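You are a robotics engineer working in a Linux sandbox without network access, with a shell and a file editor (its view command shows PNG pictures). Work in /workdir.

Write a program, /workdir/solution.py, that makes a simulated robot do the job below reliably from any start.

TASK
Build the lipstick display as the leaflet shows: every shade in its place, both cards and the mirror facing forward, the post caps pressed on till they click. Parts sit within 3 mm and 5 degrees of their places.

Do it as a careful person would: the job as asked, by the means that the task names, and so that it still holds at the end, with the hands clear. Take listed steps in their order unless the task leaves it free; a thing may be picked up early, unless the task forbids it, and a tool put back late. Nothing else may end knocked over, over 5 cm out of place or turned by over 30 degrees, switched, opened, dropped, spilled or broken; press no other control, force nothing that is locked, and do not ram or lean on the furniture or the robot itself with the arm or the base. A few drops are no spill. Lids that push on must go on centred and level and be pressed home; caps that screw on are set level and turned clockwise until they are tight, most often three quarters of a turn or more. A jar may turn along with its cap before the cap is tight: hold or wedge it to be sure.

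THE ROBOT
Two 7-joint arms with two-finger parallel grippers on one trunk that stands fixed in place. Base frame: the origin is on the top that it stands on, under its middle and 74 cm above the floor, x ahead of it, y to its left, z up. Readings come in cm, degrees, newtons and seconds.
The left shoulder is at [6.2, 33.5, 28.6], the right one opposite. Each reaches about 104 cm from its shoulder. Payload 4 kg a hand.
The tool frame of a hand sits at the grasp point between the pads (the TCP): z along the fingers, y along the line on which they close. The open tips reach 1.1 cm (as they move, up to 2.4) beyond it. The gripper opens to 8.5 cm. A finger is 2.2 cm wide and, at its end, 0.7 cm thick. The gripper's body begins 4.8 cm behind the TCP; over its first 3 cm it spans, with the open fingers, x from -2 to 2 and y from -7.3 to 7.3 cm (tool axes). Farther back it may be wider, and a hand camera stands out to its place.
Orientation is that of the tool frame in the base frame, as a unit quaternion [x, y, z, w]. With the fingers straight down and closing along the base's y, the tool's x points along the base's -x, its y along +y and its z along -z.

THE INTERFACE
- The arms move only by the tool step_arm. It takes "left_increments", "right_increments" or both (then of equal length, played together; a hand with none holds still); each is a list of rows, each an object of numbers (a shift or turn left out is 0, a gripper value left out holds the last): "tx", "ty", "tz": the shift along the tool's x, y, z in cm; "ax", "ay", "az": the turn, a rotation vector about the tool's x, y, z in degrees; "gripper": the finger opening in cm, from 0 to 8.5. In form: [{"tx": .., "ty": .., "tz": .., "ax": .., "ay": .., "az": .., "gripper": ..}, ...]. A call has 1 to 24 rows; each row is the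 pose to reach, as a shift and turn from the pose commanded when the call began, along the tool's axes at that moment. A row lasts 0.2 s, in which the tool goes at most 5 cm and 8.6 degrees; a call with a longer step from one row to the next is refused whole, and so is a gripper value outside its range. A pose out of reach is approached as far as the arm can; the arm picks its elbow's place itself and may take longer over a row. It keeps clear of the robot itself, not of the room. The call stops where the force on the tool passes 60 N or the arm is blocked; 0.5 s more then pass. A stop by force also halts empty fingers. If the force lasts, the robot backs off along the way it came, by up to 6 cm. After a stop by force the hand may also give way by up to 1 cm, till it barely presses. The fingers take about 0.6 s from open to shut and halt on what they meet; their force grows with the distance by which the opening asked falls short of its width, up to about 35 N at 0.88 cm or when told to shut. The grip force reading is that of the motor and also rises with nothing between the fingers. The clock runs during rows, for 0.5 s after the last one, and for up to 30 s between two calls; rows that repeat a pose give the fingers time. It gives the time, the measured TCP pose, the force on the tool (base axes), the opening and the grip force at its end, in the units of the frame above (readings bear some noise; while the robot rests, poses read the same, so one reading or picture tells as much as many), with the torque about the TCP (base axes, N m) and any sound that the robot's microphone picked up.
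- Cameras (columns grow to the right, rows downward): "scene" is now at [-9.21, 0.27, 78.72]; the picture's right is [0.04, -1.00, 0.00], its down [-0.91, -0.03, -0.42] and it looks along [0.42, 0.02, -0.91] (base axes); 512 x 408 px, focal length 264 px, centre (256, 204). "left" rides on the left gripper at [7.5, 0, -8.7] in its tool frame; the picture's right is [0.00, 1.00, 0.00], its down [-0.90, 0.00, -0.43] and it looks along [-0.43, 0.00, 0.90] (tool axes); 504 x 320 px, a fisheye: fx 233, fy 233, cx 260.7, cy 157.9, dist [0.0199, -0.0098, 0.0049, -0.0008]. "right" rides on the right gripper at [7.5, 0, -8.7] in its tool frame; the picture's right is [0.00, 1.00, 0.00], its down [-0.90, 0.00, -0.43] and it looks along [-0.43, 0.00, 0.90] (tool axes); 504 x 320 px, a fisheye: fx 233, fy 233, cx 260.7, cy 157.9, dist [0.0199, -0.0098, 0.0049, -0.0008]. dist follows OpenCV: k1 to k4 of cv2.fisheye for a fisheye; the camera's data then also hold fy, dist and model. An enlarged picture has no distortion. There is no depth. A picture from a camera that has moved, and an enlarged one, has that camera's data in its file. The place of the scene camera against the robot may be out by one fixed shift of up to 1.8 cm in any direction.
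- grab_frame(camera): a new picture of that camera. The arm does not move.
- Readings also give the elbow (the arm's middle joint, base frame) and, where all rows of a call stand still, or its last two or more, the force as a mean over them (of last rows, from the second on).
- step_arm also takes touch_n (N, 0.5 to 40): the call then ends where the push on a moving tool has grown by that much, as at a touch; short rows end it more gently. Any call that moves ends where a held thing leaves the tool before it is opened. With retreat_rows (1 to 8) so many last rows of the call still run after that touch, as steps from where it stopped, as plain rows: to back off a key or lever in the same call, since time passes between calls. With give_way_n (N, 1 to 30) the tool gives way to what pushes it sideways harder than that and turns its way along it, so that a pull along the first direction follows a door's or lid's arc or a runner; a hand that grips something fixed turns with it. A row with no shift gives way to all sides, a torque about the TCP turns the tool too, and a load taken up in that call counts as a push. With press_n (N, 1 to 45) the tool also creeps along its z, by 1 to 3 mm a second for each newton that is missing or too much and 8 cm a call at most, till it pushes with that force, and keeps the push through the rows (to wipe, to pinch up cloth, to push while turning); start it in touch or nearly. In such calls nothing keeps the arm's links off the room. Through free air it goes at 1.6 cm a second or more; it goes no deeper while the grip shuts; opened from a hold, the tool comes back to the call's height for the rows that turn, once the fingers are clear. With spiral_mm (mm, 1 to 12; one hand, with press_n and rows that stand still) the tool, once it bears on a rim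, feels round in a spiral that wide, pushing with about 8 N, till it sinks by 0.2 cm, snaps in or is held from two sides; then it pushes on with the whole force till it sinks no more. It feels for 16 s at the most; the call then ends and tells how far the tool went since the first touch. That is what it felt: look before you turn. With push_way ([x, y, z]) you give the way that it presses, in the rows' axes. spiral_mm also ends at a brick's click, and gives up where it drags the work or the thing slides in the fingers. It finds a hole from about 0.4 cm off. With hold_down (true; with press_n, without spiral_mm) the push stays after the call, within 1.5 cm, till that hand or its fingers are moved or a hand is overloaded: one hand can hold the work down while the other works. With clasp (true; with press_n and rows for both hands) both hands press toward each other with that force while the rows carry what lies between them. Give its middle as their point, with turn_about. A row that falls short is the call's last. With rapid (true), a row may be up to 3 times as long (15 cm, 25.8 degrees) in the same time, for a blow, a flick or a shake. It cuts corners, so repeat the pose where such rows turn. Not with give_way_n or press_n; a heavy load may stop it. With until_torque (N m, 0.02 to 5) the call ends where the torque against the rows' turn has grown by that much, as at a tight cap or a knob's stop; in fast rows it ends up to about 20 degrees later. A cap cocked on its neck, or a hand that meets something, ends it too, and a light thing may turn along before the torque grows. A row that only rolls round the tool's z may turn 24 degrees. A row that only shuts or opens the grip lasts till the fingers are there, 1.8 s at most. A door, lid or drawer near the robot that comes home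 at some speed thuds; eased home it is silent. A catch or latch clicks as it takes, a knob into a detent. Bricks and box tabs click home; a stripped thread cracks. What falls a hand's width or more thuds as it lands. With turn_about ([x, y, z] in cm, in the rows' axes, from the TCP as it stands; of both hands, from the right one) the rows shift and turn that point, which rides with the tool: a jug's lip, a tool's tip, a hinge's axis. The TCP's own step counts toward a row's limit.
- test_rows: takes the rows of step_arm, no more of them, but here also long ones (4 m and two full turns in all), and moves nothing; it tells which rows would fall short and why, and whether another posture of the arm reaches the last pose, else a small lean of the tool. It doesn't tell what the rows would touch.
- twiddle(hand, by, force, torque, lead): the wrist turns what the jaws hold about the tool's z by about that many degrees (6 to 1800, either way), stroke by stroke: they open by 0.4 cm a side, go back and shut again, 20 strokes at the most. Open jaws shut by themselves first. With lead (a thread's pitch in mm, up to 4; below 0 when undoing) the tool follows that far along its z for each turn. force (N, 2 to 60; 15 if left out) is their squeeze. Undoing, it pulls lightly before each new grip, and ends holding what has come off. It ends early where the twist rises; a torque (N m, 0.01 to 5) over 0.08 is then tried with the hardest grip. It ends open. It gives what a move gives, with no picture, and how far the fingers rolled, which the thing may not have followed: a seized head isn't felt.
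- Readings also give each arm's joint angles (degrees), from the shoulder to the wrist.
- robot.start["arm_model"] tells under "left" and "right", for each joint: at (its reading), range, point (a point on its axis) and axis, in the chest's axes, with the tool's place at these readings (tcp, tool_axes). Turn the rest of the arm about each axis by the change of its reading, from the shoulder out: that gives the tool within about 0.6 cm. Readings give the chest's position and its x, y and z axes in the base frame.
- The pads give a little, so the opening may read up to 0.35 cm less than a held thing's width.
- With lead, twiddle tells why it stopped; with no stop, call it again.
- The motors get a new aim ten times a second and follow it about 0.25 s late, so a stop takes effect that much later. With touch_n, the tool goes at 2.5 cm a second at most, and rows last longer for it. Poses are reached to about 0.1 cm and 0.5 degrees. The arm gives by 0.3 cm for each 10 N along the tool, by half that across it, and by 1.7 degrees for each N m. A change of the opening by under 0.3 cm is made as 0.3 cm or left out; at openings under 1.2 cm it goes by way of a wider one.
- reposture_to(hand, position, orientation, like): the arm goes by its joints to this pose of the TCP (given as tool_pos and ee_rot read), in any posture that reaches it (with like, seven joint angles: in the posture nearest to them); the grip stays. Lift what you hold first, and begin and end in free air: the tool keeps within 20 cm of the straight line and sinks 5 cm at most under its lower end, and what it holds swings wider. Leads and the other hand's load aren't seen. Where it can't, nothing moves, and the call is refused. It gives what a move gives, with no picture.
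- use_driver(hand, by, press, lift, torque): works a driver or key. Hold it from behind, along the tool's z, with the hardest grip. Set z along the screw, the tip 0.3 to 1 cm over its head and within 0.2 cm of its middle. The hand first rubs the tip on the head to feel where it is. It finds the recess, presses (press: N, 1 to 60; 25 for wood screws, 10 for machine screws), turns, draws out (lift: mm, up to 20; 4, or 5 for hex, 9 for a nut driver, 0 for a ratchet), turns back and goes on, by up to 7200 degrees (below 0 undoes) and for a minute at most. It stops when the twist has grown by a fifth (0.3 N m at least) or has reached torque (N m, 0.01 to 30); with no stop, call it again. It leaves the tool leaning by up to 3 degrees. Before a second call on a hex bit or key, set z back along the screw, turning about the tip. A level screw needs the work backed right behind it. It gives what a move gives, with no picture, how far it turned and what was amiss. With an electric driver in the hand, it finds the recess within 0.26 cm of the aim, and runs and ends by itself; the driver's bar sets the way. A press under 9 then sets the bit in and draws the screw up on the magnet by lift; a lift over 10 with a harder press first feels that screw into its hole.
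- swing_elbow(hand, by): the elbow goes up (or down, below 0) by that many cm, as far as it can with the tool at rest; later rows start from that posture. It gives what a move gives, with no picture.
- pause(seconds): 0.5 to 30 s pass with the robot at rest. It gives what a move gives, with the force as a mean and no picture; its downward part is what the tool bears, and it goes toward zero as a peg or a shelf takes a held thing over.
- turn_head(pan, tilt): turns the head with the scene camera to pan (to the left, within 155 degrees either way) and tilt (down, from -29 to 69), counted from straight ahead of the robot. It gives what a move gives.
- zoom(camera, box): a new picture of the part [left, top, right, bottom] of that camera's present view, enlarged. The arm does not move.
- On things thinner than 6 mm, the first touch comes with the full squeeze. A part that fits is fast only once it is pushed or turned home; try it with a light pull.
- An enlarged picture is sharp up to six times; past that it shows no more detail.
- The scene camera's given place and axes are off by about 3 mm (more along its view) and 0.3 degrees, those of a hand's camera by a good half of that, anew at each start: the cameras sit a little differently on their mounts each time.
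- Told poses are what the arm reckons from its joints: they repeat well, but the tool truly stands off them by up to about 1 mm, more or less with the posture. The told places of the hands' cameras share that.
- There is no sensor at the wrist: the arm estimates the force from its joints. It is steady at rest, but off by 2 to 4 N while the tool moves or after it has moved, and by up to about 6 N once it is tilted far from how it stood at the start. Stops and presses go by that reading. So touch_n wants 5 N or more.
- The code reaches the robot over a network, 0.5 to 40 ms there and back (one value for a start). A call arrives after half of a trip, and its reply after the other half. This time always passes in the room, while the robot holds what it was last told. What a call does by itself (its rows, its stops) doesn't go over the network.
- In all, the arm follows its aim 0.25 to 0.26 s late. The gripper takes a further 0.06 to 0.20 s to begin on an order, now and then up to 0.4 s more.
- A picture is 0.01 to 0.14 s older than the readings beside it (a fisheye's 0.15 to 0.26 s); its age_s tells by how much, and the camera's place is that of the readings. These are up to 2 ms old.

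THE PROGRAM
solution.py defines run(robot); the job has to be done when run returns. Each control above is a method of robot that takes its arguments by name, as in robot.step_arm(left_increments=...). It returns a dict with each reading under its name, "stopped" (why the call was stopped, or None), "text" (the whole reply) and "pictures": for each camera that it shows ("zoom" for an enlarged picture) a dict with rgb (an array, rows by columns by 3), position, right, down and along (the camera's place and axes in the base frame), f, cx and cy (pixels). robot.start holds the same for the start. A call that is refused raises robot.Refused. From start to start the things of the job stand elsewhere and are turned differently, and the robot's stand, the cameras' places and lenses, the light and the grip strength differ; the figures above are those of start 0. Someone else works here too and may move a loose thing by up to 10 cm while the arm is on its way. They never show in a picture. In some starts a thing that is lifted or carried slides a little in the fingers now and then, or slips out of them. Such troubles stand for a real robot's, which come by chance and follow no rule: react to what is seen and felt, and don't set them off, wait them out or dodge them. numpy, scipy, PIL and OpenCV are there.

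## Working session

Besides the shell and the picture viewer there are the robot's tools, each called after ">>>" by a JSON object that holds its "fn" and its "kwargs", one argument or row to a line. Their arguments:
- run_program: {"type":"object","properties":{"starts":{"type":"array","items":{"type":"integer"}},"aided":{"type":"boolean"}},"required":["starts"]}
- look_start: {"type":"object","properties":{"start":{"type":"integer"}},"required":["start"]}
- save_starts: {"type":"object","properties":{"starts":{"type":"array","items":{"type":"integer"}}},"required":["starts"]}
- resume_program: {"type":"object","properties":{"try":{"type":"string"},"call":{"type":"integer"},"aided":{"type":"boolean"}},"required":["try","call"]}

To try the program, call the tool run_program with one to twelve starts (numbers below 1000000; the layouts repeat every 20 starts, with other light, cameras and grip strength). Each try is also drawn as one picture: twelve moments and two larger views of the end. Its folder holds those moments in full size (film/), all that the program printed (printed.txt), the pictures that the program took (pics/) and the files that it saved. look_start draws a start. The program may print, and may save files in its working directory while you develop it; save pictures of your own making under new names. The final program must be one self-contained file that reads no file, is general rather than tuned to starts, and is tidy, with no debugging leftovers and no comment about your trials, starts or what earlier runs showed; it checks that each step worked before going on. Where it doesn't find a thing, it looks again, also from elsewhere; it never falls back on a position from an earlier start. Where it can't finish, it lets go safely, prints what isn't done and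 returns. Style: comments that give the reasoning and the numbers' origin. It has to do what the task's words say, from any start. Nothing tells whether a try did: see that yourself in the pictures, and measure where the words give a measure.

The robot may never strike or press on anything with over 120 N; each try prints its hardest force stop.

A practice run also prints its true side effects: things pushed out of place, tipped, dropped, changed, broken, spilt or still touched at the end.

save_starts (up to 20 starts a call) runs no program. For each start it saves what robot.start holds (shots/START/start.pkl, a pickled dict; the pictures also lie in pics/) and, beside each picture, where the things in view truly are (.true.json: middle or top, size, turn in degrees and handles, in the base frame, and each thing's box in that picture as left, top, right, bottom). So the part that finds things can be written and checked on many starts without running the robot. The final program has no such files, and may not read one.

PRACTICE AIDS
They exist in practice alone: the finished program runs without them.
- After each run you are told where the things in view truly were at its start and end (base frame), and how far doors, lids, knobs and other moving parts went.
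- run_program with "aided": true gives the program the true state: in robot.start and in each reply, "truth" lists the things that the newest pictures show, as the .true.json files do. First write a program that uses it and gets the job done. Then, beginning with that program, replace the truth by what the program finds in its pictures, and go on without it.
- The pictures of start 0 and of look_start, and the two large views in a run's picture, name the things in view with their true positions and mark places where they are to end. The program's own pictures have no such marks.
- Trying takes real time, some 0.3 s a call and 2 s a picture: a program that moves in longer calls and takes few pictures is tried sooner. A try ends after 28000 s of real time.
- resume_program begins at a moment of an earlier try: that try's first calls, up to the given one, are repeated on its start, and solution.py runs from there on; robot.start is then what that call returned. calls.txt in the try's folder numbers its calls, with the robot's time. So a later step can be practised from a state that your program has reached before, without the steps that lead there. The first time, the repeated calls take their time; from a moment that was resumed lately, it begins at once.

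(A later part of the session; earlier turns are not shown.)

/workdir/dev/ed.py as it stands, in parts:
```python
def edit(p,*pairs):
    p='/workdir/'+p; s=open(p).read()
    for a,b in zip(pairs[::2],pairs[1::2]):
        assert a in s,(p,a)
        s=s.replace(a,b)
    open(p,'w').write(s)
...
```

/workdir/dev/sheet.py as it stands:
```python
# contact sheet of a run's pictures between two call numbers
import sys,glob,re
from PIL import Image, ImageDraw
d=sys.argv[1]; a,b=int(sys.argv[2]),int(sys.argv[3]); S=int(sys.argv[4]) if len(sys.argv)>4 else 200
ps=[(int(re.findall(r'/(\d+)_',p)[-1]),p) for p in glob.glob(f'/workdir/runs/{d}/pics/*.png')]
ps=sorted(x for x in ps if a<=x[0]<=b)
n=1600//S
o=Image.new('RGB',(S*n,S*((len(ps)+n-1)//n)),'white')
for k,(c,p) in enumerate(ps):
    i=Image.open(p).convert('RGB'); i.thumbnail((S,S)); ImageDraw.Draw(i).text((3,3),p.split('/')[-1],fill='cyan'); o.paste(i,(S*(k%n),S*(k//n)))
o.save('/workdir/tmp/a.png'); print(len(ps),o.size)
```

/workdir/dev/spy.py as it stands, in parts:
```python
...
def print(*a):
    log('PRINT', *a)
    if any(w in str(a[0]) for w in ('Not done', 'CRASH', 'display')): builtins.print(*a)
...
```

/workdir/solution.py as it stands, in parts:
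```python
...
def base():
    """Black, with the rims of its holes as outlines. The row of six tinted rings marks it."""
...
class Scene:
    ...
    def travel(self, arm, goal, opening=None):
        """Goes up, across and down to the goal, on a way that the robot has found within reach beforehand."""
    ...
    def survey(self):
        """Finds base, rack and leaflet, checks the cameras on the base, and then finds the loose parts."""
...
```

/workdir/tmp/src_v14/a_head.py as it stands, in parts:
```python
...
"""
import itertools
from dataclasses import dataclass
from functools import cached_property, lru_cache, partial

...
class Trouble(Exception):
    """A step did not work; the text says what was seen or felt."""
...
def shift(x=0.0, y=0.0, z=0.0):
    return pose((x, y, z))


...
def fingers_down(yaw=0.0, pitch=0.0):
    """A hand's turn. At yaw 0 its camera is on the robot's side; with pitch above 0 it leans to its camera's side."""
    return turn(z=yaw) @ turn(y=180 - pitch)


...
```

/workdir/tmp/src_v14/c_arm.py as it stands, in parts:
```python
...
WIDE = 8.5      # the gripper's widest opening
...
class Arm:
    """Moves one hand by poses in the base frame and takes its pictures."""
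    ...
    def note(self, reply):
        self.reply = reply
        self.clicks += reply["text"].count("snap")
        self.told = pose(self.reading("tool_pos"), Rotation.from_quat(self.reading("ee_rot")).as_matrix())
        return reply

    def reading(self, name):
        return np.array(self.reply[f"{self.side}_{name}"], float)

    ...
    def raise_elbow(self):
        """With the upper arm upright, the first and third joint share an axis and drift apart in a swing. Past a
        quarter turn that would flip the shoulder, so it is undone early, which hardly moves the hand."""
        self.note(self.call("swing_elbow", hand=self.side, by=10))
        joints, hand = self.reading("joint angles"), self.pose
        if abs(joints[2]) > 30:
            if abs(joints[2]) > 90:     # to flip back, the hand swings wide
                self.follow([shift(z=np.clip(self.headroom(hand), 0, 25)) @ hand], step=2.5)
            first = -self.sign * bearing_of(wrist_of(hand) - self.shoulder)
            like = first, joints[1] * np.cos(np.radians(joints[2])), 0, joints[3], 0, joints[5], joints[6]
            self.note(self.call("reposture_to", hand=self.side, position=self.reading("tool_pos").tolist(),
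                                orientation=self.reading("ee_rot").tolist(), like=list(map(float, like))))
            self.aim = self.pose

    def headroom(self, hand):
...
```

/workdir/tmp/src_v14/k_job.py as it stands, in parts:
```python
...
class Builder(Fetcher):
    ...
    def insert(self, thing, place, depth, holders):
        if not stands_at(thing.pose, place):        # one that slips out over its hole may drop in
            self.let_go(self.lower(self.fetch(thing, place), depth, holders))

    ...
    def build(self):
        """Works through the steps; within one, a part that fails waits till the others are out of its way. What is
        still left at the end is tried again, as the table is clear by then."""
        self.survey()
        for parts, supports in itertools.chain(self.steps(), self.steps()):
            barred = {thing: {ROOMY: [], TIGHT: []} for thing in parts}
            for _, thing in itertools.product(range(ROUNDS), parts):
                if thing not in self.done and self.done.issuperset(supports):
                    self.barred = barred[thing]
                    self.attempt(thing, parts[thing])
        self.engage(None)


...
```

View /workdir/tmp/a.png

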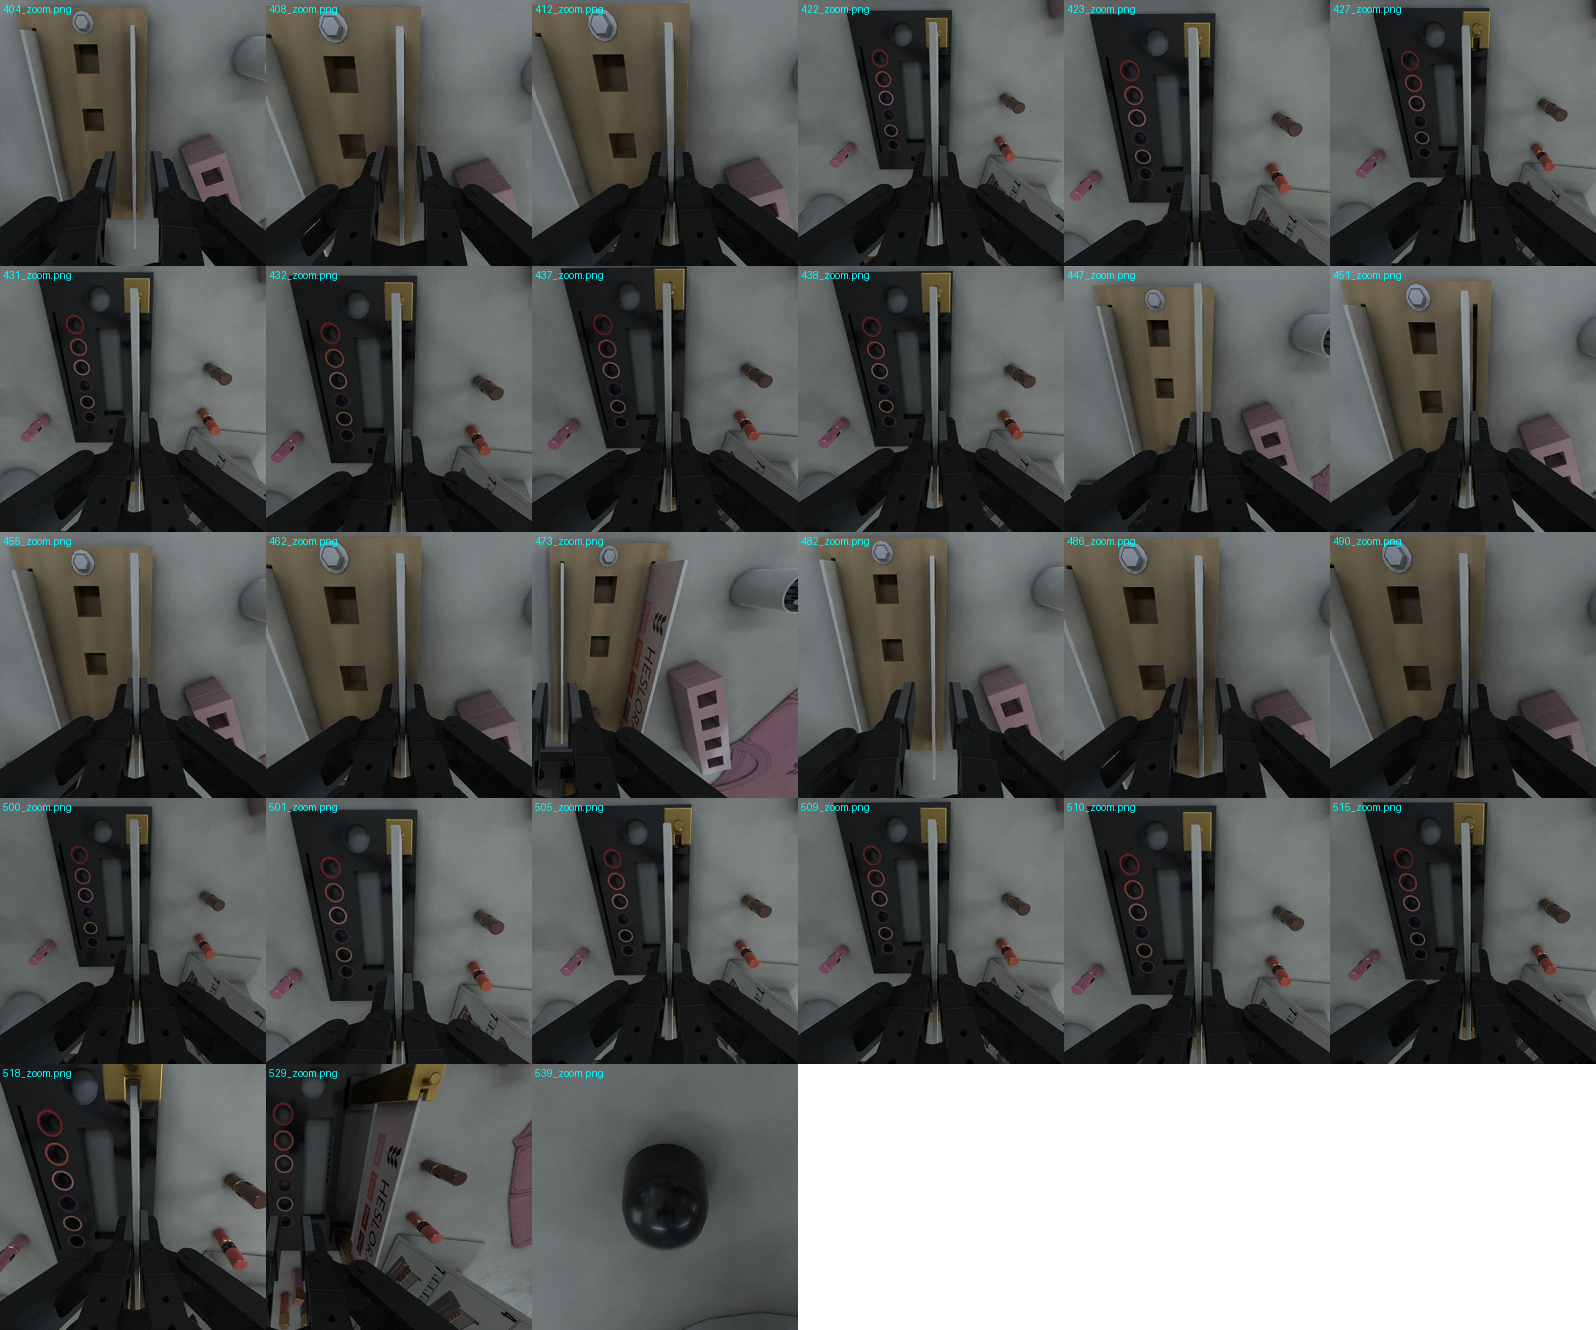

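```bash
cd /workdir && python3 - <<'E'
import sys; sys.path.insert(0,'dev')
from ed import *
edit('src/a_head.py','import itertools\nfrom dataclasses','import itertools\nfrom contextlib import suppress\nfrom dataclasses')
edit('src/c_arm.py','''            self.note(self.call("reposture_to", hand=self.side, position=self.reading("tool_pos").tolist(),
                                orientation=self.reading("ee_rot").tolist(), like=list(map(float, like))))
            self.aim = self.pose
''','''            with suppress(Trouble):     # a mere precaution: if the robot finds no way, it waits till the next stop
                self.note(self.call("reposture_to", hand=self.side, position=self.reading("tool_pos").tolist(),
                                    orientation=self.reading("ee_rot").tolist(), like=list(map(float, like))))
                self.aim = self.pose
''')
edit('src/k_job.py','''        self.survey()
        for parts''','''        try:
            self.survey()
        except Trouble as trouble:      # nothing can be done without it, so it gets a second try
            print(f"Trouble: {trouble}.")
            self.survey()
        for parts''')
E
awk 'length>120' src/*.py
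cat > dev/inject_survey.py <<'E'

# staged test: the first survey fails in the second arm's calibration, and one reposture is refused; stops after a post
_cal, _n = Scene.calibrate, [0]
def calibrate(self, arm, survey, first):
    _n[0] += 1
    if _n[0] == 2:
        self.travel(arm, self.base.pose @ shift(z=20) @ fingers_down(0) @ shift(x=-2), WIDE)
        raise Trouble("staged")
    return _cal(self, arm, survey, first)
Scene.calibrate = calibrate
_call, _m = Arm.call, [0]
def call(self, name, **kw):
    if name == "reposture_to":
        _m[0] += 1
        if _m[0] % 2: print("refusing reposture", np.round(self.reading("joint angles"))); raise Trouble("staged refusal")
    return _call(self, name, **kw)
Arm.call = call
_steps = Builder.steps
Builder.steps = lambda self: itertools.islice(_steps(self), 2)
E
cat src/*.py dev/inject_survey.py > solution.py && python3 -m py_compile solution.py && echo ok
```

```text
ok
```

>>> {"fn": "run_program", "kwargs": {
  "starts": [7],
  "aided": true
}}

```text
start 7: the program ran to its end; ended at 661 s after 631 calls; force stops 0; side effects: none; picture: runs/065_start7/film.png
truly, at the start (base frame, cm): grooved post middle [37.0, 45.0, 8.9], turned -90.0 degrees; grooved post middle [37.0, 39.0, 8.9], turned -90.0 degrees; header card middle [41.3, 36.5, 4.0], turned -90.0 degrees; shade strip middle [32.7, 36.5, 2.4], turned -90.0 degrees; round mirror middle [37.0, 29.5, 6.6], turned -90.0 degrees; gloss riser middle [22.3, 38.7, 2.2], turned -86.0 degrees; wand pot middle [49.3, 28.5, 3.4], turned -174.0 degrees; red tester lipstick middle [12.7, -2.9, 3.6], turned -72.0 degrees; orange tester lipstick middle [20.1, -27.1, 3.6], turned 93.0 degrees; pink tester lipstick middle [23.7, -38.1, 3.6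], turned -97.0 degrees; purple tester lipstick middle [20.0, -22.5, 3.6], turned 142.0 degrees; beige tester lipstick middle [29.8, -20.2, 3.6], turned -179.0 degrees; brown tester lipstick middle [18.6, -41.5, 3.6], turned 144.0 degrees; pink tester gloss middle [24.8, -31.6, 3.9], turned -91.0 degrees; orange tester gloss middle [30.2, -26.3, 3.9], turned -74.0 degrees; red tester gloss middle [37.8, -20.2, 3.9], turned -114.0 degrees
truly, at the end (base frame, cm): grooved post middle [34.2, 15.5, 9.2], turned -90.0 degrees; grooved post middle [34.2, -7.5, 9.2], turned 90.0 degrees; header card middle [34.2, 4.0, 13.1], turned -90.0 degrees; shade strip middle [32.7, 36.5, 2.4], turned -90.0 degrees; round mirror middle [37.0, 29.5, 6.6], turned -90.0 degrees; gloss riser middle [22.3, 38.7, 2.2], turned -86.0 degrees; wand pot middle [49.3, 28.5, 3.4], turned -174.0 degrees; red tester lipstick middle [12.7, -2.9, 3.6], turned -72.0 degrees; orange tester lipstick middle [20.1, -27.1, 3.6], turned 93.0 degrees; pink tester lipstick middle [23.7, -38.1, 3.6], turned -97.0 degrees; purple tester lipstick middle [20.0, -22.5, 3.6], turned 142.0 degrees; beige tester lipstick middle [29.8, -20.2, 3.6], turned -179.0 degrees; brown tester lipstick middle [18.6, -41.5, 3.6], turned 144.0 degrees; pink tester gloss middle [24.8, -31.6, 3.9], turned -91.0 degrees; orange tester gloss middle [30.2, -26.3, 3.9], turned -74.0 degrees; red tester gloss middle [37.8, -20.2, 3.9], turned -114.0 degrees
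refusing reposture [ -0.  -0. -43.  97.  -0.  83.  47.]
refusing reposture [-15.   0. -57.  97.   0.  83.  48.]
Trouble: staged.
refusing reposture [-30. -14. -31. 107.  -7.  85.  91.]
refusing reposture [ -4.   0. -46.  97.   0.  83.  47.]
refusing reposture [ 25.  10. -33.  96.   5.  76. 121.]
refusing reposture [ 14.  24.  32. 119. -18.  42. -61.]
Not done: mirror, shade strip, gloss riser, pink gloss, orange gloss, red gloss, purple gloss, red lipstick, orange lipstick, pink lipstick, purple lipstick, beige lipstick, brown lipstick, wand pot, post cap, post cap.
```

```bash
cd /workdir && cat src/*.py > solution.py && python3 -m py_compile solution.py && rm -rf tmp/src_v15 && cp -r src tmp/src_v15 && md5sum solution.py && python3 -m pyflakes solution.py 2>&1 | head; grep -n -i "staged\|truth\|open(\|pickle" solution.py
```

```text
1baea30ce5fd2140e3d83f9711e16d47  solution.py
python3.13: No module named pyflakes
```

>>> {"fn": "run_program", "kwargs": {
  "starts": [71,72,73,74]
}}

```text
start 71: the program ran to its end; ended at 1294 s after 1133 calls; force stops 0; side effects: none; picture: runs/066_start71/film.png
truly, at the start (base frame, cm): grooved post middle [42.0, 40.0, 8.9], turned -90.0 degrees; grooved post middle [42.0, 34.0, 8.9], turned -90.0 degrees; header card middle [46.3, 31.5, 4.0], turned -90.0 degrees; shade strip middle [37.7, 31.5, 2.4], turned -90.0 degrees; round mirror middle [42.0, 24.5, 6.6], turned -90.0 degrees; gloss riser middle [20.1, 37.6, 2.2], turned 80.0 degrees; wand pot middle [55.9, 31.9, 3.4], turned 9.0 degrees; red tester lipstick middle [11.2, -21.8, 3.6], turned 99.0 degrees; orange tester lipstick middle [44.6, -41.1, 3.6], turned -109.0 degrees; pink tester lipstick middle [44.7, -16.4, 3.6], turned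 -79.0 degrees; purple tester lipstick middle [26.9, -31.1, 3.6], turned 171.0 degrees; beige tester lipstick middle [48.8, 1.0, 3.6], turned 89.0 degrees; brown tester lipstick middle [20.5, -36.4, 3.6], turned 131.0 degrees; pink tester gloss middle [45.2, -30.1, 3.9], turned -114.0 degrees; orange tester gloss middle [39.8, -42.9, 3.9], turned -81.0 degrees; red tester gloss middle [35.6, -22.5, 3.9], turned -52.0 degrees
truly, at the end (base frame, cm): grooved post middle [39.2, 10.5, 9.2], turned -90.0 degrees; grooved post middle [39.2, -12.5, 9.2], turned 90.0 degrees; header card middle [39.2, -1.0, 13.1], turned -90.0 degrees; shade strip middle [25.8, -1.0, 2.7], turned -90.0 degrees; round mirror middle [33.0, -13.8, 6.9], turned -90.0 degrees; gloss riser middle [34.0, -1.0, 3.0], turned 90.0 degrees; wand pot middle [33.0, 11.8, 4.2], turned -50.0 degrees; red tester lipstick middle [28.8, 8.0, 4.4], turned 24.0 degrees; orange tester lipstick middle [28.8, 4.4, 4.4], turned -34.0 degrees; pink tester lipstick middle [28.8, 0.9, 4.4], turned -109.0 degrees; purple tester lipstick middle [28.8, -2.8, 4.4], turned -69.0 degrees; beige tester lipstick middle [28.8, -6.5, 4.4], turned 89.0 degrees; brown tester lipstick middle [28.8, -10.0, 4.4], turned -94.0 degrees; pink tester gloss middle [34.0, 5.1, 7.3], turned -89.0 degrees; orange tester gloss middle [34.0, 1.1, 7.3], turned -90.0 degrees; red tester gloss middle [33.9, -3.0, 7.3], turned -90.0 degrees
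The display is built.

start 72: the program ran to its end; ended at 1325 s after 1152 calls; force stops 0; side effects: none; picture: runs/066_start72/film.png
truly, at the start (base frame, cm): grooved post middle [42.0, 35.0, 8.9], turned -90.0 degrees; grooved post middle [42.0, 29.0, 8.9], turned -90.0 degrees; header card middle [46.3, 26.5, 4.0], turned -90.0 degrees; shade strip middle [37.7, 26.5, 2.4], turned -90.0 degrees; round mirror middle [42.0, 19.5, 6.6], turned -90.0 degrees; gloss riser middle [25.7, 31.3, 2.2], turned -94.0 degrees; wand pot middle [61.4, 13.7, 3.4], turned -131.0 degrees; red tester lipstick middle [21.0, -1.9, 3.6], turned -73.0 degrees; orange tester lipstick middle [25.4, -44.2, 3.6], turned -150.0 degrees; pink tester lipstick middle [46.7, -21.4, 3.6], turned -43.0 degrees; purple tester lipstick middle [8.2, -6.1, 3.6], turned -49.0 degrees; beige tester lipstick middle [19.3, -27.7, 3.6], turned 4.0 degrees; brown tester lipstick middle [32.6, -37.3, 3.6], turned 99.0 degrees; pink tester gloss middle [36.5, -43.0, 3.9], turned -127.0 degrees; orange tester gloss middle [45.9, -39.9, 3.9], turned -123.0 degrees; red tester gloss middle [42.2, -27.9, 3.9], turned -85.0 degrees
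truly, at the end (base frame, cm): grooved post middle [39.2, 5.5, 9.2], turned -90.0 degrees; grooved post middle [39.2, -17.5, 9.2], turned 90.0 degrees; header card middle [39.2, -6.1, 13.1], turned -90.0 degrees; shade strip middle [25.7, -6.0, 2.7], turned -90.0 degrees; round mirror middle [33.0, -18.8, 6.9], turned -90.0 degrees; gloss riser middle [34.0, -6.0, 3.0], turned -90.0 degrees; wand pot middle [33.0, 6.7, 4.2], turned -176.0 degrees; red tester lipstick middle [28.8, 3.0, 4.4], turned -72.0 degrees; orange tester lipstick middle [28.9, -0.6, 4.4], turned 0.0 degrees; pink tester lipstick middle [28.8, -4.2, 4.4], turned 1.0 degrees; purple tester lipstick middle [28.8, -7.8, 4.4], turned 101.0 degrees; beige tester lipstick middle [28.7, -11.4, 4.4], turned 109.0 degrees; brown tester lipstick middle [28.7, -15.0, 4.4], turned -127.0 degrees; pink tester gloss middle [34.0, 0.0, 7.3], turned -90.0 degrees; orange tester gloss middle [33.9, -4.0, 7.3], turned -90.0 degrees; red tester gloss middle [34.0, -8.0, 7.3], turned -90.0 degrees
The display is built.

start 73: the program ran to its end; ended at 1652 s after 1484 calls; force stops 0; side effects: none; picture: runs/066_start73/film.png
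truly, at the start (base frame, cm): grooved post middle [32.0, 50.0, 8.9], turned -90.0 degrees; grooved post middle [32.0, 44.0, 8.9], turned -90.0 degrees; header card middle [36.3, 41.5, 4.0], turned -90.0 degrees; shade strip middle [27.7, 41.5, 2.4], turned -90.0 degrees; round mirror middle [32.0, 34.5, 6.6], turned -90.0 degrees; gloss riser middle [-3.8, 46.6, 2.2], turned 79.0 degrees; wand pot middle [45.2, 23.7, 3.4], turned -159.0 degrees; red tester lipstick middle [14.1, -21.0, 3.6], turned -144.0 degrees; orange tester lipstick middle [19.4, -28.8, 3.6], turned 151.0 degrees; pink tester lipstick middle [21.9, -21.5, 3.6], turned -61.0 degrees; purple tester lipstick middle [5.9, 13.2, 3.6], turned -68.0 degrees; beige tester lipstick middle [9.0, -14.8, 3.6], turned -1.0 degrees; brown tester lipstick middle [15.5, -14.9, 3.6], turned -112.0 degrees; pink tester gloss middle [26.6, -18.5, 3.9], turned -124.0 degrees; orange tester gloss middle [30.7, -36.9, 3.9], turned -64.0 degrees; red tester gloss middle [27.6, -14.1, 3.9], turned -95.0 degrees
truly, at the end (base frame, cm): grooved post middle [29.2, 20.5, 9.2], turned -90.0 degrees; grooved post middle [29.2, -2.5, 9.2], turned 90.0 degrees; header card middle [29.3, 9.0, 13.1], turned -90.0 degrees; shade strip middle [15.7, 9.0, 2.7], turned -90.0 degrees; round mirror middle [23.0, -3.8, 6.9], turned -90.0 degrees; gloss riser middle [24.0, 9.0, 3.0], turned -90.0 degrees; wand pot middle [23.0, 21.8, 4.2], turned 142.0 degrees; red tester lipstick middle [18.8, 17.9, 4.4], turned -174.0 degrees; orange tester lipstick middle [18.9, 14.3, 4.4], turned 31.0 degrees; pink tester lipstick middle [18.8, 10.8, 4.4], turned -106.0 degrees; purple tester lipstick middle [18.8, 7.2, 4.4], turned -113.0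 degrees; beige tester lipstick middle [18.9, 3.6, 4.4], turned -47.0 degrees; brown tester lipstick middle [18.8, 0.0, 4.4], turned -67.0 degrees; pink tester gloss middle [24.0, 15.0, 7.3], turned -90.0 degrees; red tester gloss middle [23.9, 7.0, 7.3], turned -91.0 degrees; purple tester gloss middle [24.0, 3.0, 7.3], turned -90.0 degrees
Trouble: the post cap does not go in.
Trouble: the gloss riser has slipped out of the fingers.
The display is built.

start 74: the program ran to its end; ended at 1388 s after 1189 calls; force stops 0; side effects: none; picture: runs/066_start74/film.png
truly, at the start (base frame, cm): grooved post middle [42.0, 30.0, 8.9], turned -90.0 degrees; grooved post middle [42.0, 24.0, 8.9], turned -90.0 degrees; header card middle [46.3, 21.5, 4.0], turned -90.0 degrees; shade strip middle [37.7, 21.5, 2.4], turned -90.0 degrees; round mirror middle [42.0, 14.5, 6.6], turned -90.0 degrees; gloss riser middle [56.7, 20.2, 2.2], turned 32.0 degrees; wand pot middle [26.8, 15.4, 3.4], turned 92.0 degrees; red tester lipstick middle [16.6, -33.4, 3.6], turned -148.0 degrees; orange tester lipstick middle [33.4, -40.1, 3.6], turned -107.0 degrees; pink tester lipstick middle [31.2, -32.6, 3.6], turned -167.0 degrees; purple tester lipstick middle [13.2, -43.5, 3.6], turned 25.0 degrees; beige tester lipstick middle [18.5, -51.7, 3.6], turned -156.0 degrees; brown tester lipstick middle [23.3, -51.2, 3.6], turned 2.0 degrees; pink tester gloss middle [35.0, -46.1, 3.9], turned -91.0 degrees; orange tester gloss middle [30.9, -46.6, 3.9], turned -60.0 degrees; red tester gloss middle [35.8, -30.1, 3.9], turned -73.0 degrees
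truly, at the end (base frame, cm): grooved post middle [39.2, 0.5, 9.2], turned -90.0 degrees; grooved post middle [39.2, -22.5, 9.2], turned 90.0 degrees; header card middle [39.3, -11.0, 13.1], turned -90.0 degrees; shade strip middle [25.7, -11.0, 2.7], turned -90.0 degrees; round mirror middle [33.0, -23.8, 6.9], turned -90.0 degrees; gloss riser middle [34.0, -11.0, 3.0], turned -90.0 degrees; wand pot middle [33.0, 1.8, 4.2], turned 137.0 degrees; red tester lipstick middle [28.8, -2.0, 4.4], turned -43.0 degrees; orange tester lipstick middle [28.8, -5.6, 4.4], turned -77.0 degrees; pink tester lipstick middle [28.8, -9.2, 4.4], turned -32.0 degrees; purple tester lipstick middle [28.8, -12.8, 4.4], turned -110.0 degrees; beige tester lipstick middle [28.7, -16.4, 4.4], turned -6.0 degrees; brown tester lipstick middle [28.8, -20.1, 4.4], turned -12.0 degrees; pink tester gloss middle [33.9, -5.0, 7.3], turned -90.0 degrees; orange tester gloss middle [34.0, -9.0, 7.3], turned -89.0 degrees; red tester gloss middle [34.0, -13.0, 7.3], turned -89.0 degrees
Trouble: the wand pot is not at the place where it should be.
The display is built.
```

```bash
cd /workdir && python3 dev/sheet.py 066_start73 440 900 133
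```

```text
101 (1596, 1197)
```

View /workdir/tmp/a.png

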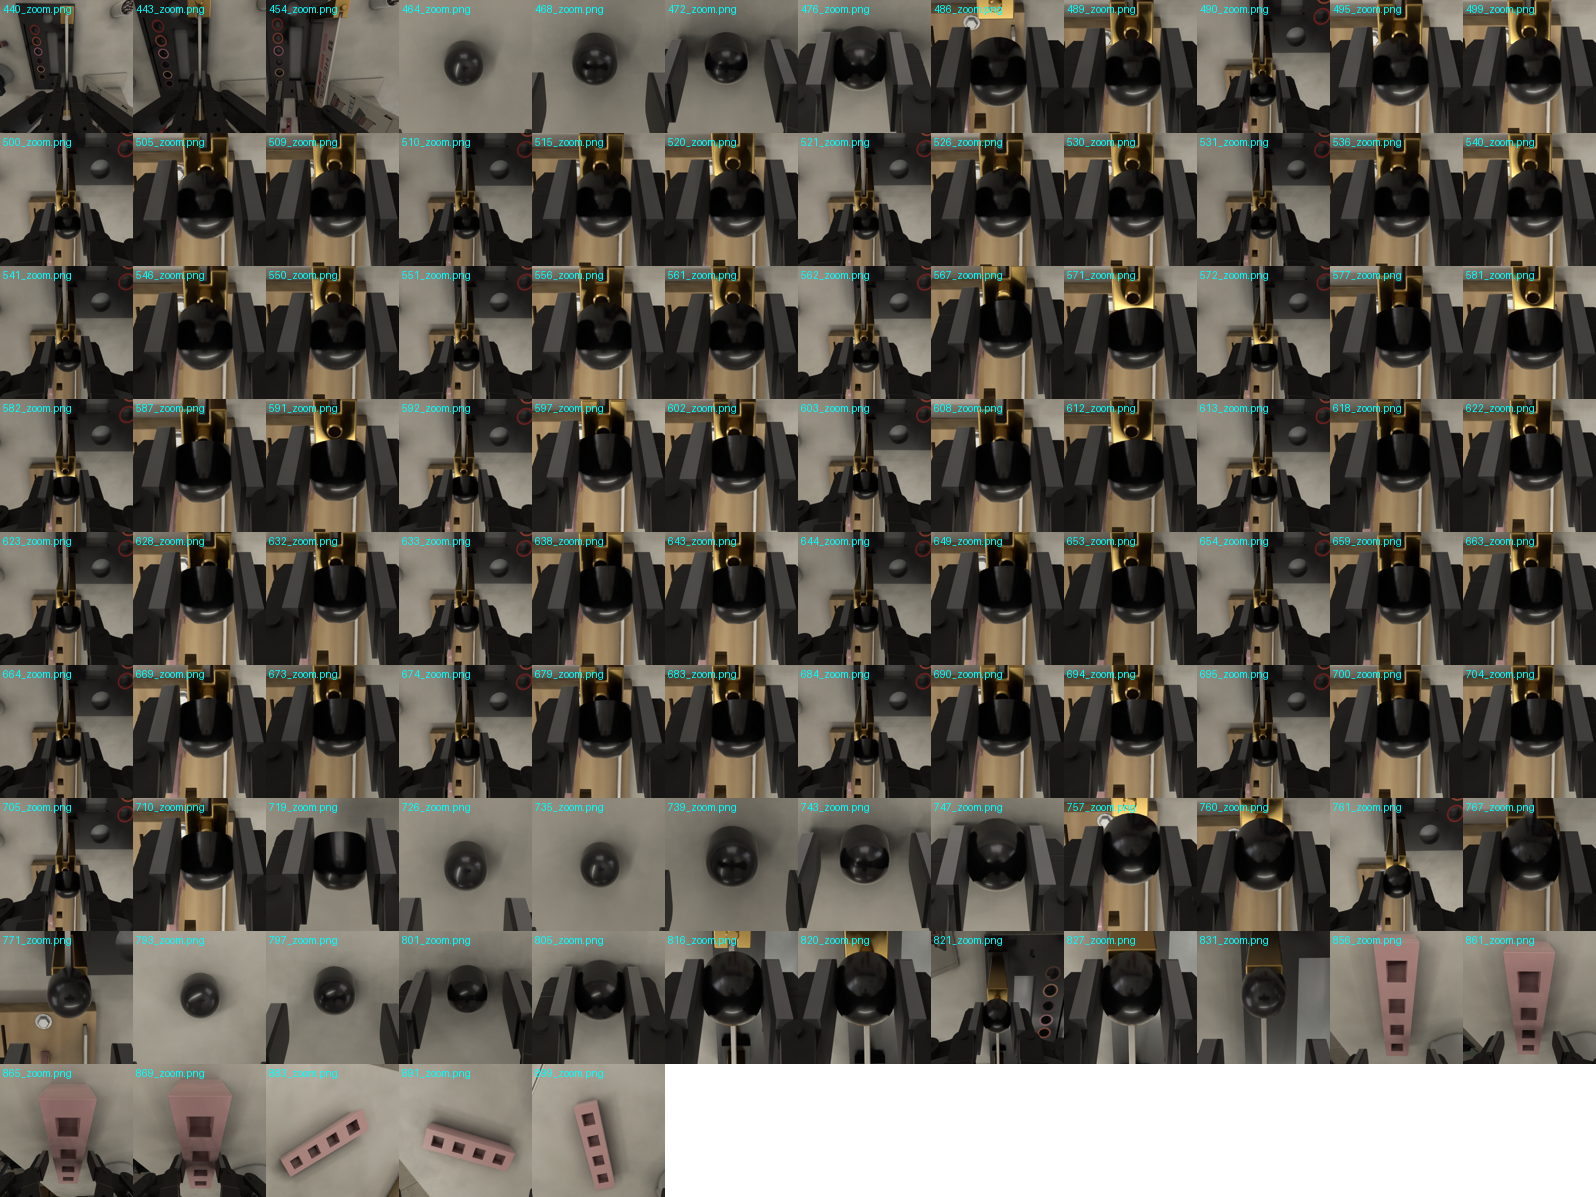

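>>> {"fn": "run_program", "kwargs": {
  "starts": [75,76,78,79]
}}

```text
start 75: the program ran to its end; ended at 1492 s after 1201 calls; force stops 0; side effects: none; picture: runs/067_start75/film.png
truly, at the start (base frame, cm): grooved post middle [32.0, 40.0, 8.9], turned -90.0 degrees; grooved post middle [32.0, 34.0, 8.9], turned -90.0 degrees; header card middle [36.3, 31.5, 4.0], turned -90.0 degrees; shade strip middle [27.7, 31.5, 2.4], turned -90.0 degrees; round mirror middle [32.0, 24.5, 6.6], turned -90.0 degrees; gloss riser middle [45.0, 0.1, 2.2], turned -20.0 degrees; wand pot middle [44.3, 27.2, 3.4], turned 93.0 degrees; red tester lipstick middle [13.1, -29.5, 3.6], turned -103.0 degrees; orange tester lipstick middle [26.0, -22.0, 3.6], turned -79.0 degrees; pink tester lipstick middle [18.7, -25.8, 3.6], turned -148.0 degrees; purple tester lipstick middle [-0.9, -38.4, 3.6], turned 115.0 degrees; beige tester lipstick middle [18.9, -38.2, 3.6], turned -106.0 degrees; brown tester lipstick middle [24.9, -48.5, 3.6], turned 2.0 degrees; pink tester gloss middle [25.4, -36.8, 3.9], turned -59.0 degrees; orange tester gloss middle [29.9, -43.9, 3.9], turned -84.0 degrees; red tester gloss middle [34.7, -13.3, 3.9], turned -82.0 degrees
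truly, at the end (base frame, cm): grooved post middle [29.2, 10.5, 9.2], turned -90.0 degrees; grooved post middle [29.2, -12.5, 9.2], turned 90.0 degrees; header card middle [29.2, -1.0, 13.1], turned -90.0 degrees; shade strip middle [15.7, -1.0, 2.7], turned -90.0 degrees; round mirror middle [23.0, -13.8, 6.9], turned -90.0 degrees; gloss riser middle [24.0, -0.9, 3.0], turned -90.0 degrees; wand pot middle [23.0, 11.8, 4.2], turned -26.0 degrees; red tester lipstick middle [18.7, 8.0, 4.4], turned 62.0 degrees; orange tester lipstick middle [18.8, 4.3, 4.4], turned -50.0 degrees; pink tester lipstick middle [18.8, 0.8, 4.4], turned 137.0 degrees; purple tester lipstick middle [18.8, -2.8, 4.4], turned 10.0 degrees; beige tester lipstick middle [18.8, -6.4, 4.4], turned 29.0 degrees; brown tester lipstick middle [18.8, -9.9, 4.4], turned 107.0 degrees; pink tester gloss middle [24.1, 5.0, 7.3], turned -90.0 degrees; orange tester gloss middle [24.1, 1.1, 7.3], turned -90.0 degrees; red tester gloss middle [24.1, -2.9, 7.3], turned -90.0 degrees
Trouble: no arm can bring the mirror to its place.
Trouble: no arm can bring the mirror to its place.
Trouble: no arm can bring the mirror to its place.
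Trouble: no arm can bring the mirror to its place.
Trouble: no arm can bring the mirror to its place.
Trouble: no arm can bring the mirror to its place.
Trouble: no arm can bring the mirror to its place.
Trouble: no arm can bring the mirror to its place.
The display is built.

start 76: the program ran to its end; ended at 1337 s after 1168 calls; force stops 0; side effects: none; picture: runs/067_start76/film.png
truly, at the start (base frame, cm): grooved post middle [42.0, 40.0, 8.9], turned -90.0 degrees; grooved post middle [42.0, 34.0, 8.9], turned -90.0 degrees; header card middle [46.3, 31.5, 4.0], turned -90.0 degrees; shade strip middle [37.7, 31.5, 2.4], turned -90.0 degrees; round mirror middle [42.0, 24.5, 6.6], turned -90.0 degrees; gloss riser middle [61.9, 30.6, 2.2], turned 118.0 degrees; wand pot middle [30.2, 26.1, 3.4], turned -129.0 degrees; red tester lipstick middle [13.7, -26.0, 3.6], turned -91.0 degrees; orange tester lipstick middle [15.5, -4.3, 3.6], turned -104.0 degrees; pink tester lipstick middle [28.9, -21.0, 3.6], turned -112.0 degrees; purple tester lipstick middle [21.5, -15.5, 3.6], turned 87.0 degrees; beige tester lipstick middle [15.6, 1.1, 3.6], turned -59.0 degrees; brown tester lipstick middle [19.2, -38.2, 3.6], turned -163.0 degrees; pink tester gloss middle [30.7, -37.5, 3.9], turned -65.0 degrees; orange tester gloss middle [36.0, -36.2, 3.9], turned -83.0 degrees; red tester gloss middle [42.0, -21.7, 3.9], turned -99.0 degrees
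truly, at the end (base frame, cm): grooved post middle [39.2, 10.5, 9.2], turned -90.0 degrees; grooved post middle [39.2, -12.5, 9.2], turned 90.0 degrees; header card middle [39.2, -1.0, 13.1], turned -90.0 degrees; shade strip middle [25.7, -1.1, 2.7], turned -90.0 degrees; round mirror middle [33.0, -13.8, 6.9], turned -90.0 degrees; gloss riser middle [34.0, -0.9, 3.0], turned 90.0 degrees; wand pot middle [33.0, 11.9, 4.2], turned 5.0 degrees; red tester lipstick middle [28.8, 8.1, 4.4], turned -94.0 degrees; orange tester lipstick middle [28.8, 4.4, 4.4], turned -75.0 degrees; pink tester lipstick middle [28.8, 0.8, 4.4], turned -157.0 degrees; purple tester lipstick middle [28.8, -2.7, 4.4], turned 162.0 degrees; beige tester lipstick middle [28.8, -6.4, 4.4], turned -89.0 degrees; brown tester lipstick middle [28.8, -10.0, 4.4], turned -28.0 degrees; pink tester gloss middle [34.0, 5.1, 7.3], turned -90.0 degrees; orange tester gloss middle [33.9, 1.0, 7.3], turned -90.0 degrees; red tester gloss middle [34.0, -2.9, 7.3], turned -90.0 degrees
The display is built.

start 78: the program ran to its end; ended at 1375 s after 1179 calls; force stops 0; side effects: none; picture: runs/067_start78/film.png
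truly, at the start (base frame, cm): grooved post middle [42.0, 35.0, 8.9], turned -90.0 degrees; grooved post middle [42.0, 29.0, 8.9], turned -90.0 degrees; header card middle [46.3, 26.5, 4.0], turned -90.0 degrees; shade strip middle [37.7, 26.5, 2.4], turned -90.0 degrees; round mirror middle [42.0, 19.5, 6.6], turned -90.0 degrees; gloss riser middle [29.3, 29.1, 2.2], turned 84.0 degrees; wand pot middle [11.1, -4.6, 3.4], turned -148.0 degrees; red tester lipstick middle [29.4, -29.8, 3.6], turned 127.0 degrees; orange tester lipstick middle [36.0, -49.0, 3.6], turned -3.0 degrees; pink tester lipstick middle [30.9, -37.3, 3.6], turned 32.0 degrees; purple tester lipstick middle [35.1, -60.9, 3.6], turned -147.0 degrees; beige tester lipstick middle [16.8, -4.1, 3.6], turned 46.0 degrees; brown tester lipstick middle [47.3, -10.6, 3.6], turned -140.0 degrees; pink tester gloss middle [45.5, -43.9, 3.9], turned -93.0 degrees; orange tester gloss middle [41.8, -48.4, 3.9], turned -91.0 degrees; red tester gloss middle [34.9, -26.5, 3.9], turned -62.0 degrees
truly, at the end (base frame, cm): grooved post middle [39.2, 5.5, 9.2], turned -90.0 degrees; grooved post middle [39.2, -17.5, 9.2], turned 90.0 degrees; header card middle [39.1, -6.0, 13.1], turned -90.0 degrees; shade strip middle [25.7, -6.0, 2.7], turned -90.0 degrees; round mirror middle [33.0, -18.9, 6.9], turned -90.0 degrees; gloss riser middle [34.0, -6.0, 3.0], turned 90.0 degrees; wand pot middle [33.0, 6.9, 4.2], turned -12.0 degrees; red tester lipstick middle [28.8, 3.1, 4.4], turned -143.0 degrees; orange tester lipstick middle [28.8, -0.7, 4.4], turned 162.0 degrees; pink tester lipstick middle [28.8, -4.2, 4.4], turned -178.0 degrees; purple tester lipstick middle [28.9, -7.8, 4.4], turned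 18.0 degrees; beige tester lipstick middle [28.9, -11.4, 4.4], turned 16.0 degrees; brown tester lipstick middle [28.8, -15.0, 4.4], turned -50.0 degrees; pink tester gloss middle [34.0, 0.0, 7.3], turned -90.0 degrees; orange tester gloss middle [34.0, -3.9, 7.3], turned -91.0 degrees; red tester gloss middle [34.1, -8.0, 7.3], turned -90.0 degrees
Trouble: the post cap is not at the place where it should be.
The display is built.

start 79: the program ran to its end; ended at 1350 s after 1154 calls; force stops 0; side effects: none; picture: runs/067_start79/film.png
truly, at the start (base frame, cm): grooved post middle [42.0, 50.0, 8.9], turned -90.0 degrees; grooved post middle [42.0, 44.0, 8.9], turned -90.0 degrees; header card middle [46.3, 41.5, 4.0], turned -90.0 degrees; shade strip middle [37.7, 41.5, 2.4], turned -90.0 degrees; round mirror middle [42.0, 34.5, 6.6], turned -90.0 degrees; gloss riser middle [12.8, 51.3, 2.2], turned -174.0 degrees; wand pot middle [49.6, 14.0, 3.4], turned -25.0 degrees; red tester lipstick middle [12.3, 3.8, 3.6], turned -37.0 degrees; orange tester lipstick middle [18.0, 5.8, 3.6], turned 132.0 degrees; pink tester lipstick middle [26.6, -35.4, 3.6], turned -126.0 degrees; purple tester lipstick middle [16.6, -0.7, 3.6], turned -115.0 degrees; beige tester lipstick middle [24.8, -26.3, 3.6], turned 36.0 degrees; brown tester lipstick middle [26.9, -13.0, 3.6], turned -165.0 degrees; pink tester gloss middle [30.7, -18.3, 3.9], turned -119.0 degrees; orange tester gloss middle [33.5, -32.8, 3.9], turned -117.0 degrees; red tester gloss middle [33.4, -11.6, 3.9], turned -127.0 degrees
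truly, at the end (base frame, cm): grooved post middle [39.2, 20.5, 9.2], turned -90.0 degrees; grooved post middle [39.2, -2.5, 9.2], turned 90.0 degrees; header card middle [39.2, 8.9, 13.1], turned -90.0 degrees; shade strip middle [25.7, 9.0, 2.7], turned -90.0 degrees; round mirror middle [33.0, -3.8, 6.9], turned -90.0 degrees; gloss riser middle [34.0, 9.1, 3.0], turned 90.0 degrees; wand pot middle [33.0, 21.8, 4.2], turned 125.0 degrees; red tester lipstick middle [28.8, 18.0, 4.4], turned 53.0 degrees; orange tester lipstick middle [28.8, 14.3, 4.4], turned 147.0 degrees; purple tester lipstick middle [28.8, 7.2, 4.4], turned -160.0 degrees; beige tester lipstick middle [28.8, 3.6, 4.4], turned 141.0 degrees; brown tester lipstick middle [28.7, 0.0, 4.4], turned -90.0 degrees; pink tester gloss middle [33.9, 15.0, 7.3], turned -90.0 degrees; red tester gloss middle [34.0, 7.1, 7.3], turned -90.0 degrees; purple tester gloss middle [34.0, 3.1, 7.3], turned -90.0 degrees; post cap middle [39.2, -2.5, 17.9], turned -155.0 degrees
The display is built.
```

```bash
cd /workdir && cat dev/dry.py | head -120; grep -n "def mirror" -A22 src/e_parts.py; python3 - <<'E'
L=[l.split() for l in open('runs/067_start75/calls.txt') if l[0].isdigit()]
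p=0
for l in L:
    t=float(l[1])
    if t-p>7: print(l,round(t-p))
    p=t
E
```

```text
# dry run of the planning on stored layouts, with no robot:  python dry.py seed_count layouts...
from sv import *
import time, itertools
from dataclasses import replace
G['print']=lambda *a:None
G['fit']=lambda solids,frame,*a:(frame,1)
class FakeRobot:
    class Refused(Exception): pass
    def __init__(s,n): s.start=pickle.load(open(f'{ROOT}/shots/0/start.pkl','rb'))
def fake(arm):
    arm.told=arm.pose
    def follow(way,step=4,grip=None,**o):
        for h in way:
            w=arm.wrist_turn(h); arm.told=h
            if w is not None: arm.reply[arm.side+'_joint angles']=[0]*6+[-arm.sign*w]
        if grip is not None: arm.reply[arm.side+'_grip_width']=grip or arm.want
        arm.reply['stopped']=None; return None
    arm.reply=dict(arm.reply); arm.follow=follow; arm.rest=lambda *a:None; arm.reaches=lambda way:all(arm.wrist_turn(h) is not None for h in way[-1:]); arm.look_round=lambda:[]; arm.call=lambda *a,**k:None; arm.note=lambda r:None
    def press(*a,**k): arm.clicks+=1
    arm.touch=lambda g,*a:(follow([g]),True)[1]; arm.press=press; arm.raise_elbow=lambda:None; arm.want=0
class Dry(Builder):
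    def look_at(s,arm,*a):
        v=type('V',(),{})(); v.hand=arm.pose; return v
    def settle(s,thing,guess,*a,**k): return guess,1
    def identify(s,*a): return True
    def circle_round(s,*a): return []
    def regard(s): return True
    def sight(s,place,*a): return place
    def level_out(s,*a): pass
    def overhang(s): return 0
    def check_hold(s): pass
    def sink(s,aim,depth): s.hold.arm.follow([s.hold.hand_at(aim)]); return True
    def take(s,thing,plan):
        plan.arm.want=plan.grasp.width; s.line+=f" {plan.arm.side[0]}{180-tilt_of(plan.grasp.hand):.0f}:{plan.cost:.0f}"; s.takes+=1; super().take(thing,plan)
def setup(n,seed=0):
    b=Dry(FakeRobot(0)); [fake(a) for a in b.arms]; b.line=''; b.takes=0
    big=pickle.load(open(f'{ROOT}/tmp/big{n}.pkl','rb')); sm=pickle.load(open(f'{ROOT}/tmp/small{n}.pkl','rb'))
    b.base.pose,b.rack.pose,b.leaflet.pose=big['base'],big['rack'],big['leaflet']; b.fill_rack()
    for a in b.arms: a.obstacles=placed(b.leaflet.solids,b.leaflet.pose)
    for t in b.loose: t.pose=sm[t.name+str(int(t is b.caps[1]))]
    f=f'{ROOT}/tmp/bare{n}.npy'
    if not os.path.exists(f): np.save(f,Chart([v for s,v in survey(n)[0]],TABLE_LOW,TABLE_HIGH).layer('bare',0))
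    b.bare=np.load(f)
    rng=np.random.default_rng(seed); b0=[replace(t) for t in b.things]
    for t in b.loose if seed else ():
        for _ in range(30):
            a=rng.uniform(0,2*np.pi); P=shift(*rng.uniform(3,10)*np.array([np.cos(a),np.sin(a)]))@t.pose@turn(z=rng.uniform(-20,20))
            if clearance(t.solids,shift(z=.2)@P,b.cloud(t),2.1)>2 and -8<P[0,3]<60 and abs(P[1,3])<68: t.pose=P; break
    feet=cloud_of(b0); b.table=cv2.convexHull(feet[feet[:,2]<1,:2].astype('float32'))
    for a in b.arms: a.follow([shift(z=36-a.pose[2,3])@a.pose]); b.working=None; b.park(a)
    return b
if __name__=='__main__':
  for seed in map(int,sys.argv[1].split(',')):
    for n in map(int,sys.argv[2:]):
        t0=time.time(); b=setup(n,seed)
        def pr(t): b.line+=f' [{t}]'
        G['print']=pr; b.survey=lambda:None; b.build()
        miss=[t.name for t in b.racked+b.loose if t not in b.done]
        if miss: b.line+=f' [MISSING {miss}]'
        if b.takes>19: b.line+=f' [takes {b.takes}]'
        print(n,seed,b.line if os.environ.get('V') else ''.join(__import__('re').findall(r'\[.*?\]',b.line)),round(time.time()-t0),flush=True)
264:def mirror():
265-    """Stem and back are rose. The hand's camera sees only the rim of a held mirror, the same however it has swung."""
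266-    disc = Solid("drum", shift(z=9.2) @ turn(y=90), np.array([2.97, 2.97, 0.4]))
267-    tells = [Patch("rose", lattice([x], (-1.5, 0, 1.5), (7.7, 9.2, 10.7)), x > 0) for x in (0.4, -0.4)]
268-    return Thing("mirror", [box(0.8, 1.38, 0, 6.3), disc], slack=(1.3, 0), sides=((90, 0), (90, 180)), tells=tells,
269-                 grasps=grasps(0.8, (90, 270), (9.3, 10.0), (0, 10, 20, 30, 40, -10, -20, -30)),
270-                 low_grasps=low_grasps(1.38, (0, 180), (3.5, 1.2), 0.8) + low_grasps(5.94, (0, 180), [9.2], 0.8, [90]))
271-
272-
273-def base():
274-    """Black, with the rims of its holes as outlines. The row of six tinted rings marks it."""
275-    solids = [box(17, 32, 0, BASE_TOP), box(4.16, 17.16, BASE_TOP, BASE_TOP, *RISER_PLACE),
276-              box(0.42, 21.8, BASE_TOP, BASE_TOP, *STRIP_PLACE), drum(3.76, BASE_TOP, BASE_TOP, *POT_PLACE),
277-              box(0.9, 1.5, BASE_TOP, BASE_TOP, *MIRROR_PLACE)]
278-    solids += [drum(diameter, BASE_TOP, BASE_TOP, *place) for place in RINGS for diameter in (2.96, 2.38)]
279-    for place in SOCKETS:
280-        solids += [box(3.32, 3.72, BASE_TOP, SOCKET_TOP, *place), box(2.12, 2.52, SOCKET_TOP, SOCKET_TOP, *place)]
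281-    rings = np.vstack([circle(1.34, BASE_TOP, *place) for place in RINGS])
282-    beyond = np.vstack([circle(1.34, BASE_TOP, -4.2, y) for y in (12.6, -12.6)])
283-    return Thing("base", solids, [Patch("tinted", rings[i:i + 24]) for i in (0, 24, 48)] +
284-                 [Patch("tinted", np.vstack([circle(0.6, BASE_TOP, *place, 4) for place in RINGS]), False),
285-                  Patch("tinted", beyond, False),
286-                  Patch("dark", lattice((-8, -6.4, -2, 4, 7.5), (-15, -7.2, 0, 7.2, 15), [BASE_TOP]))])
['274', '273.8', 's', 'test_rows'] 18
```

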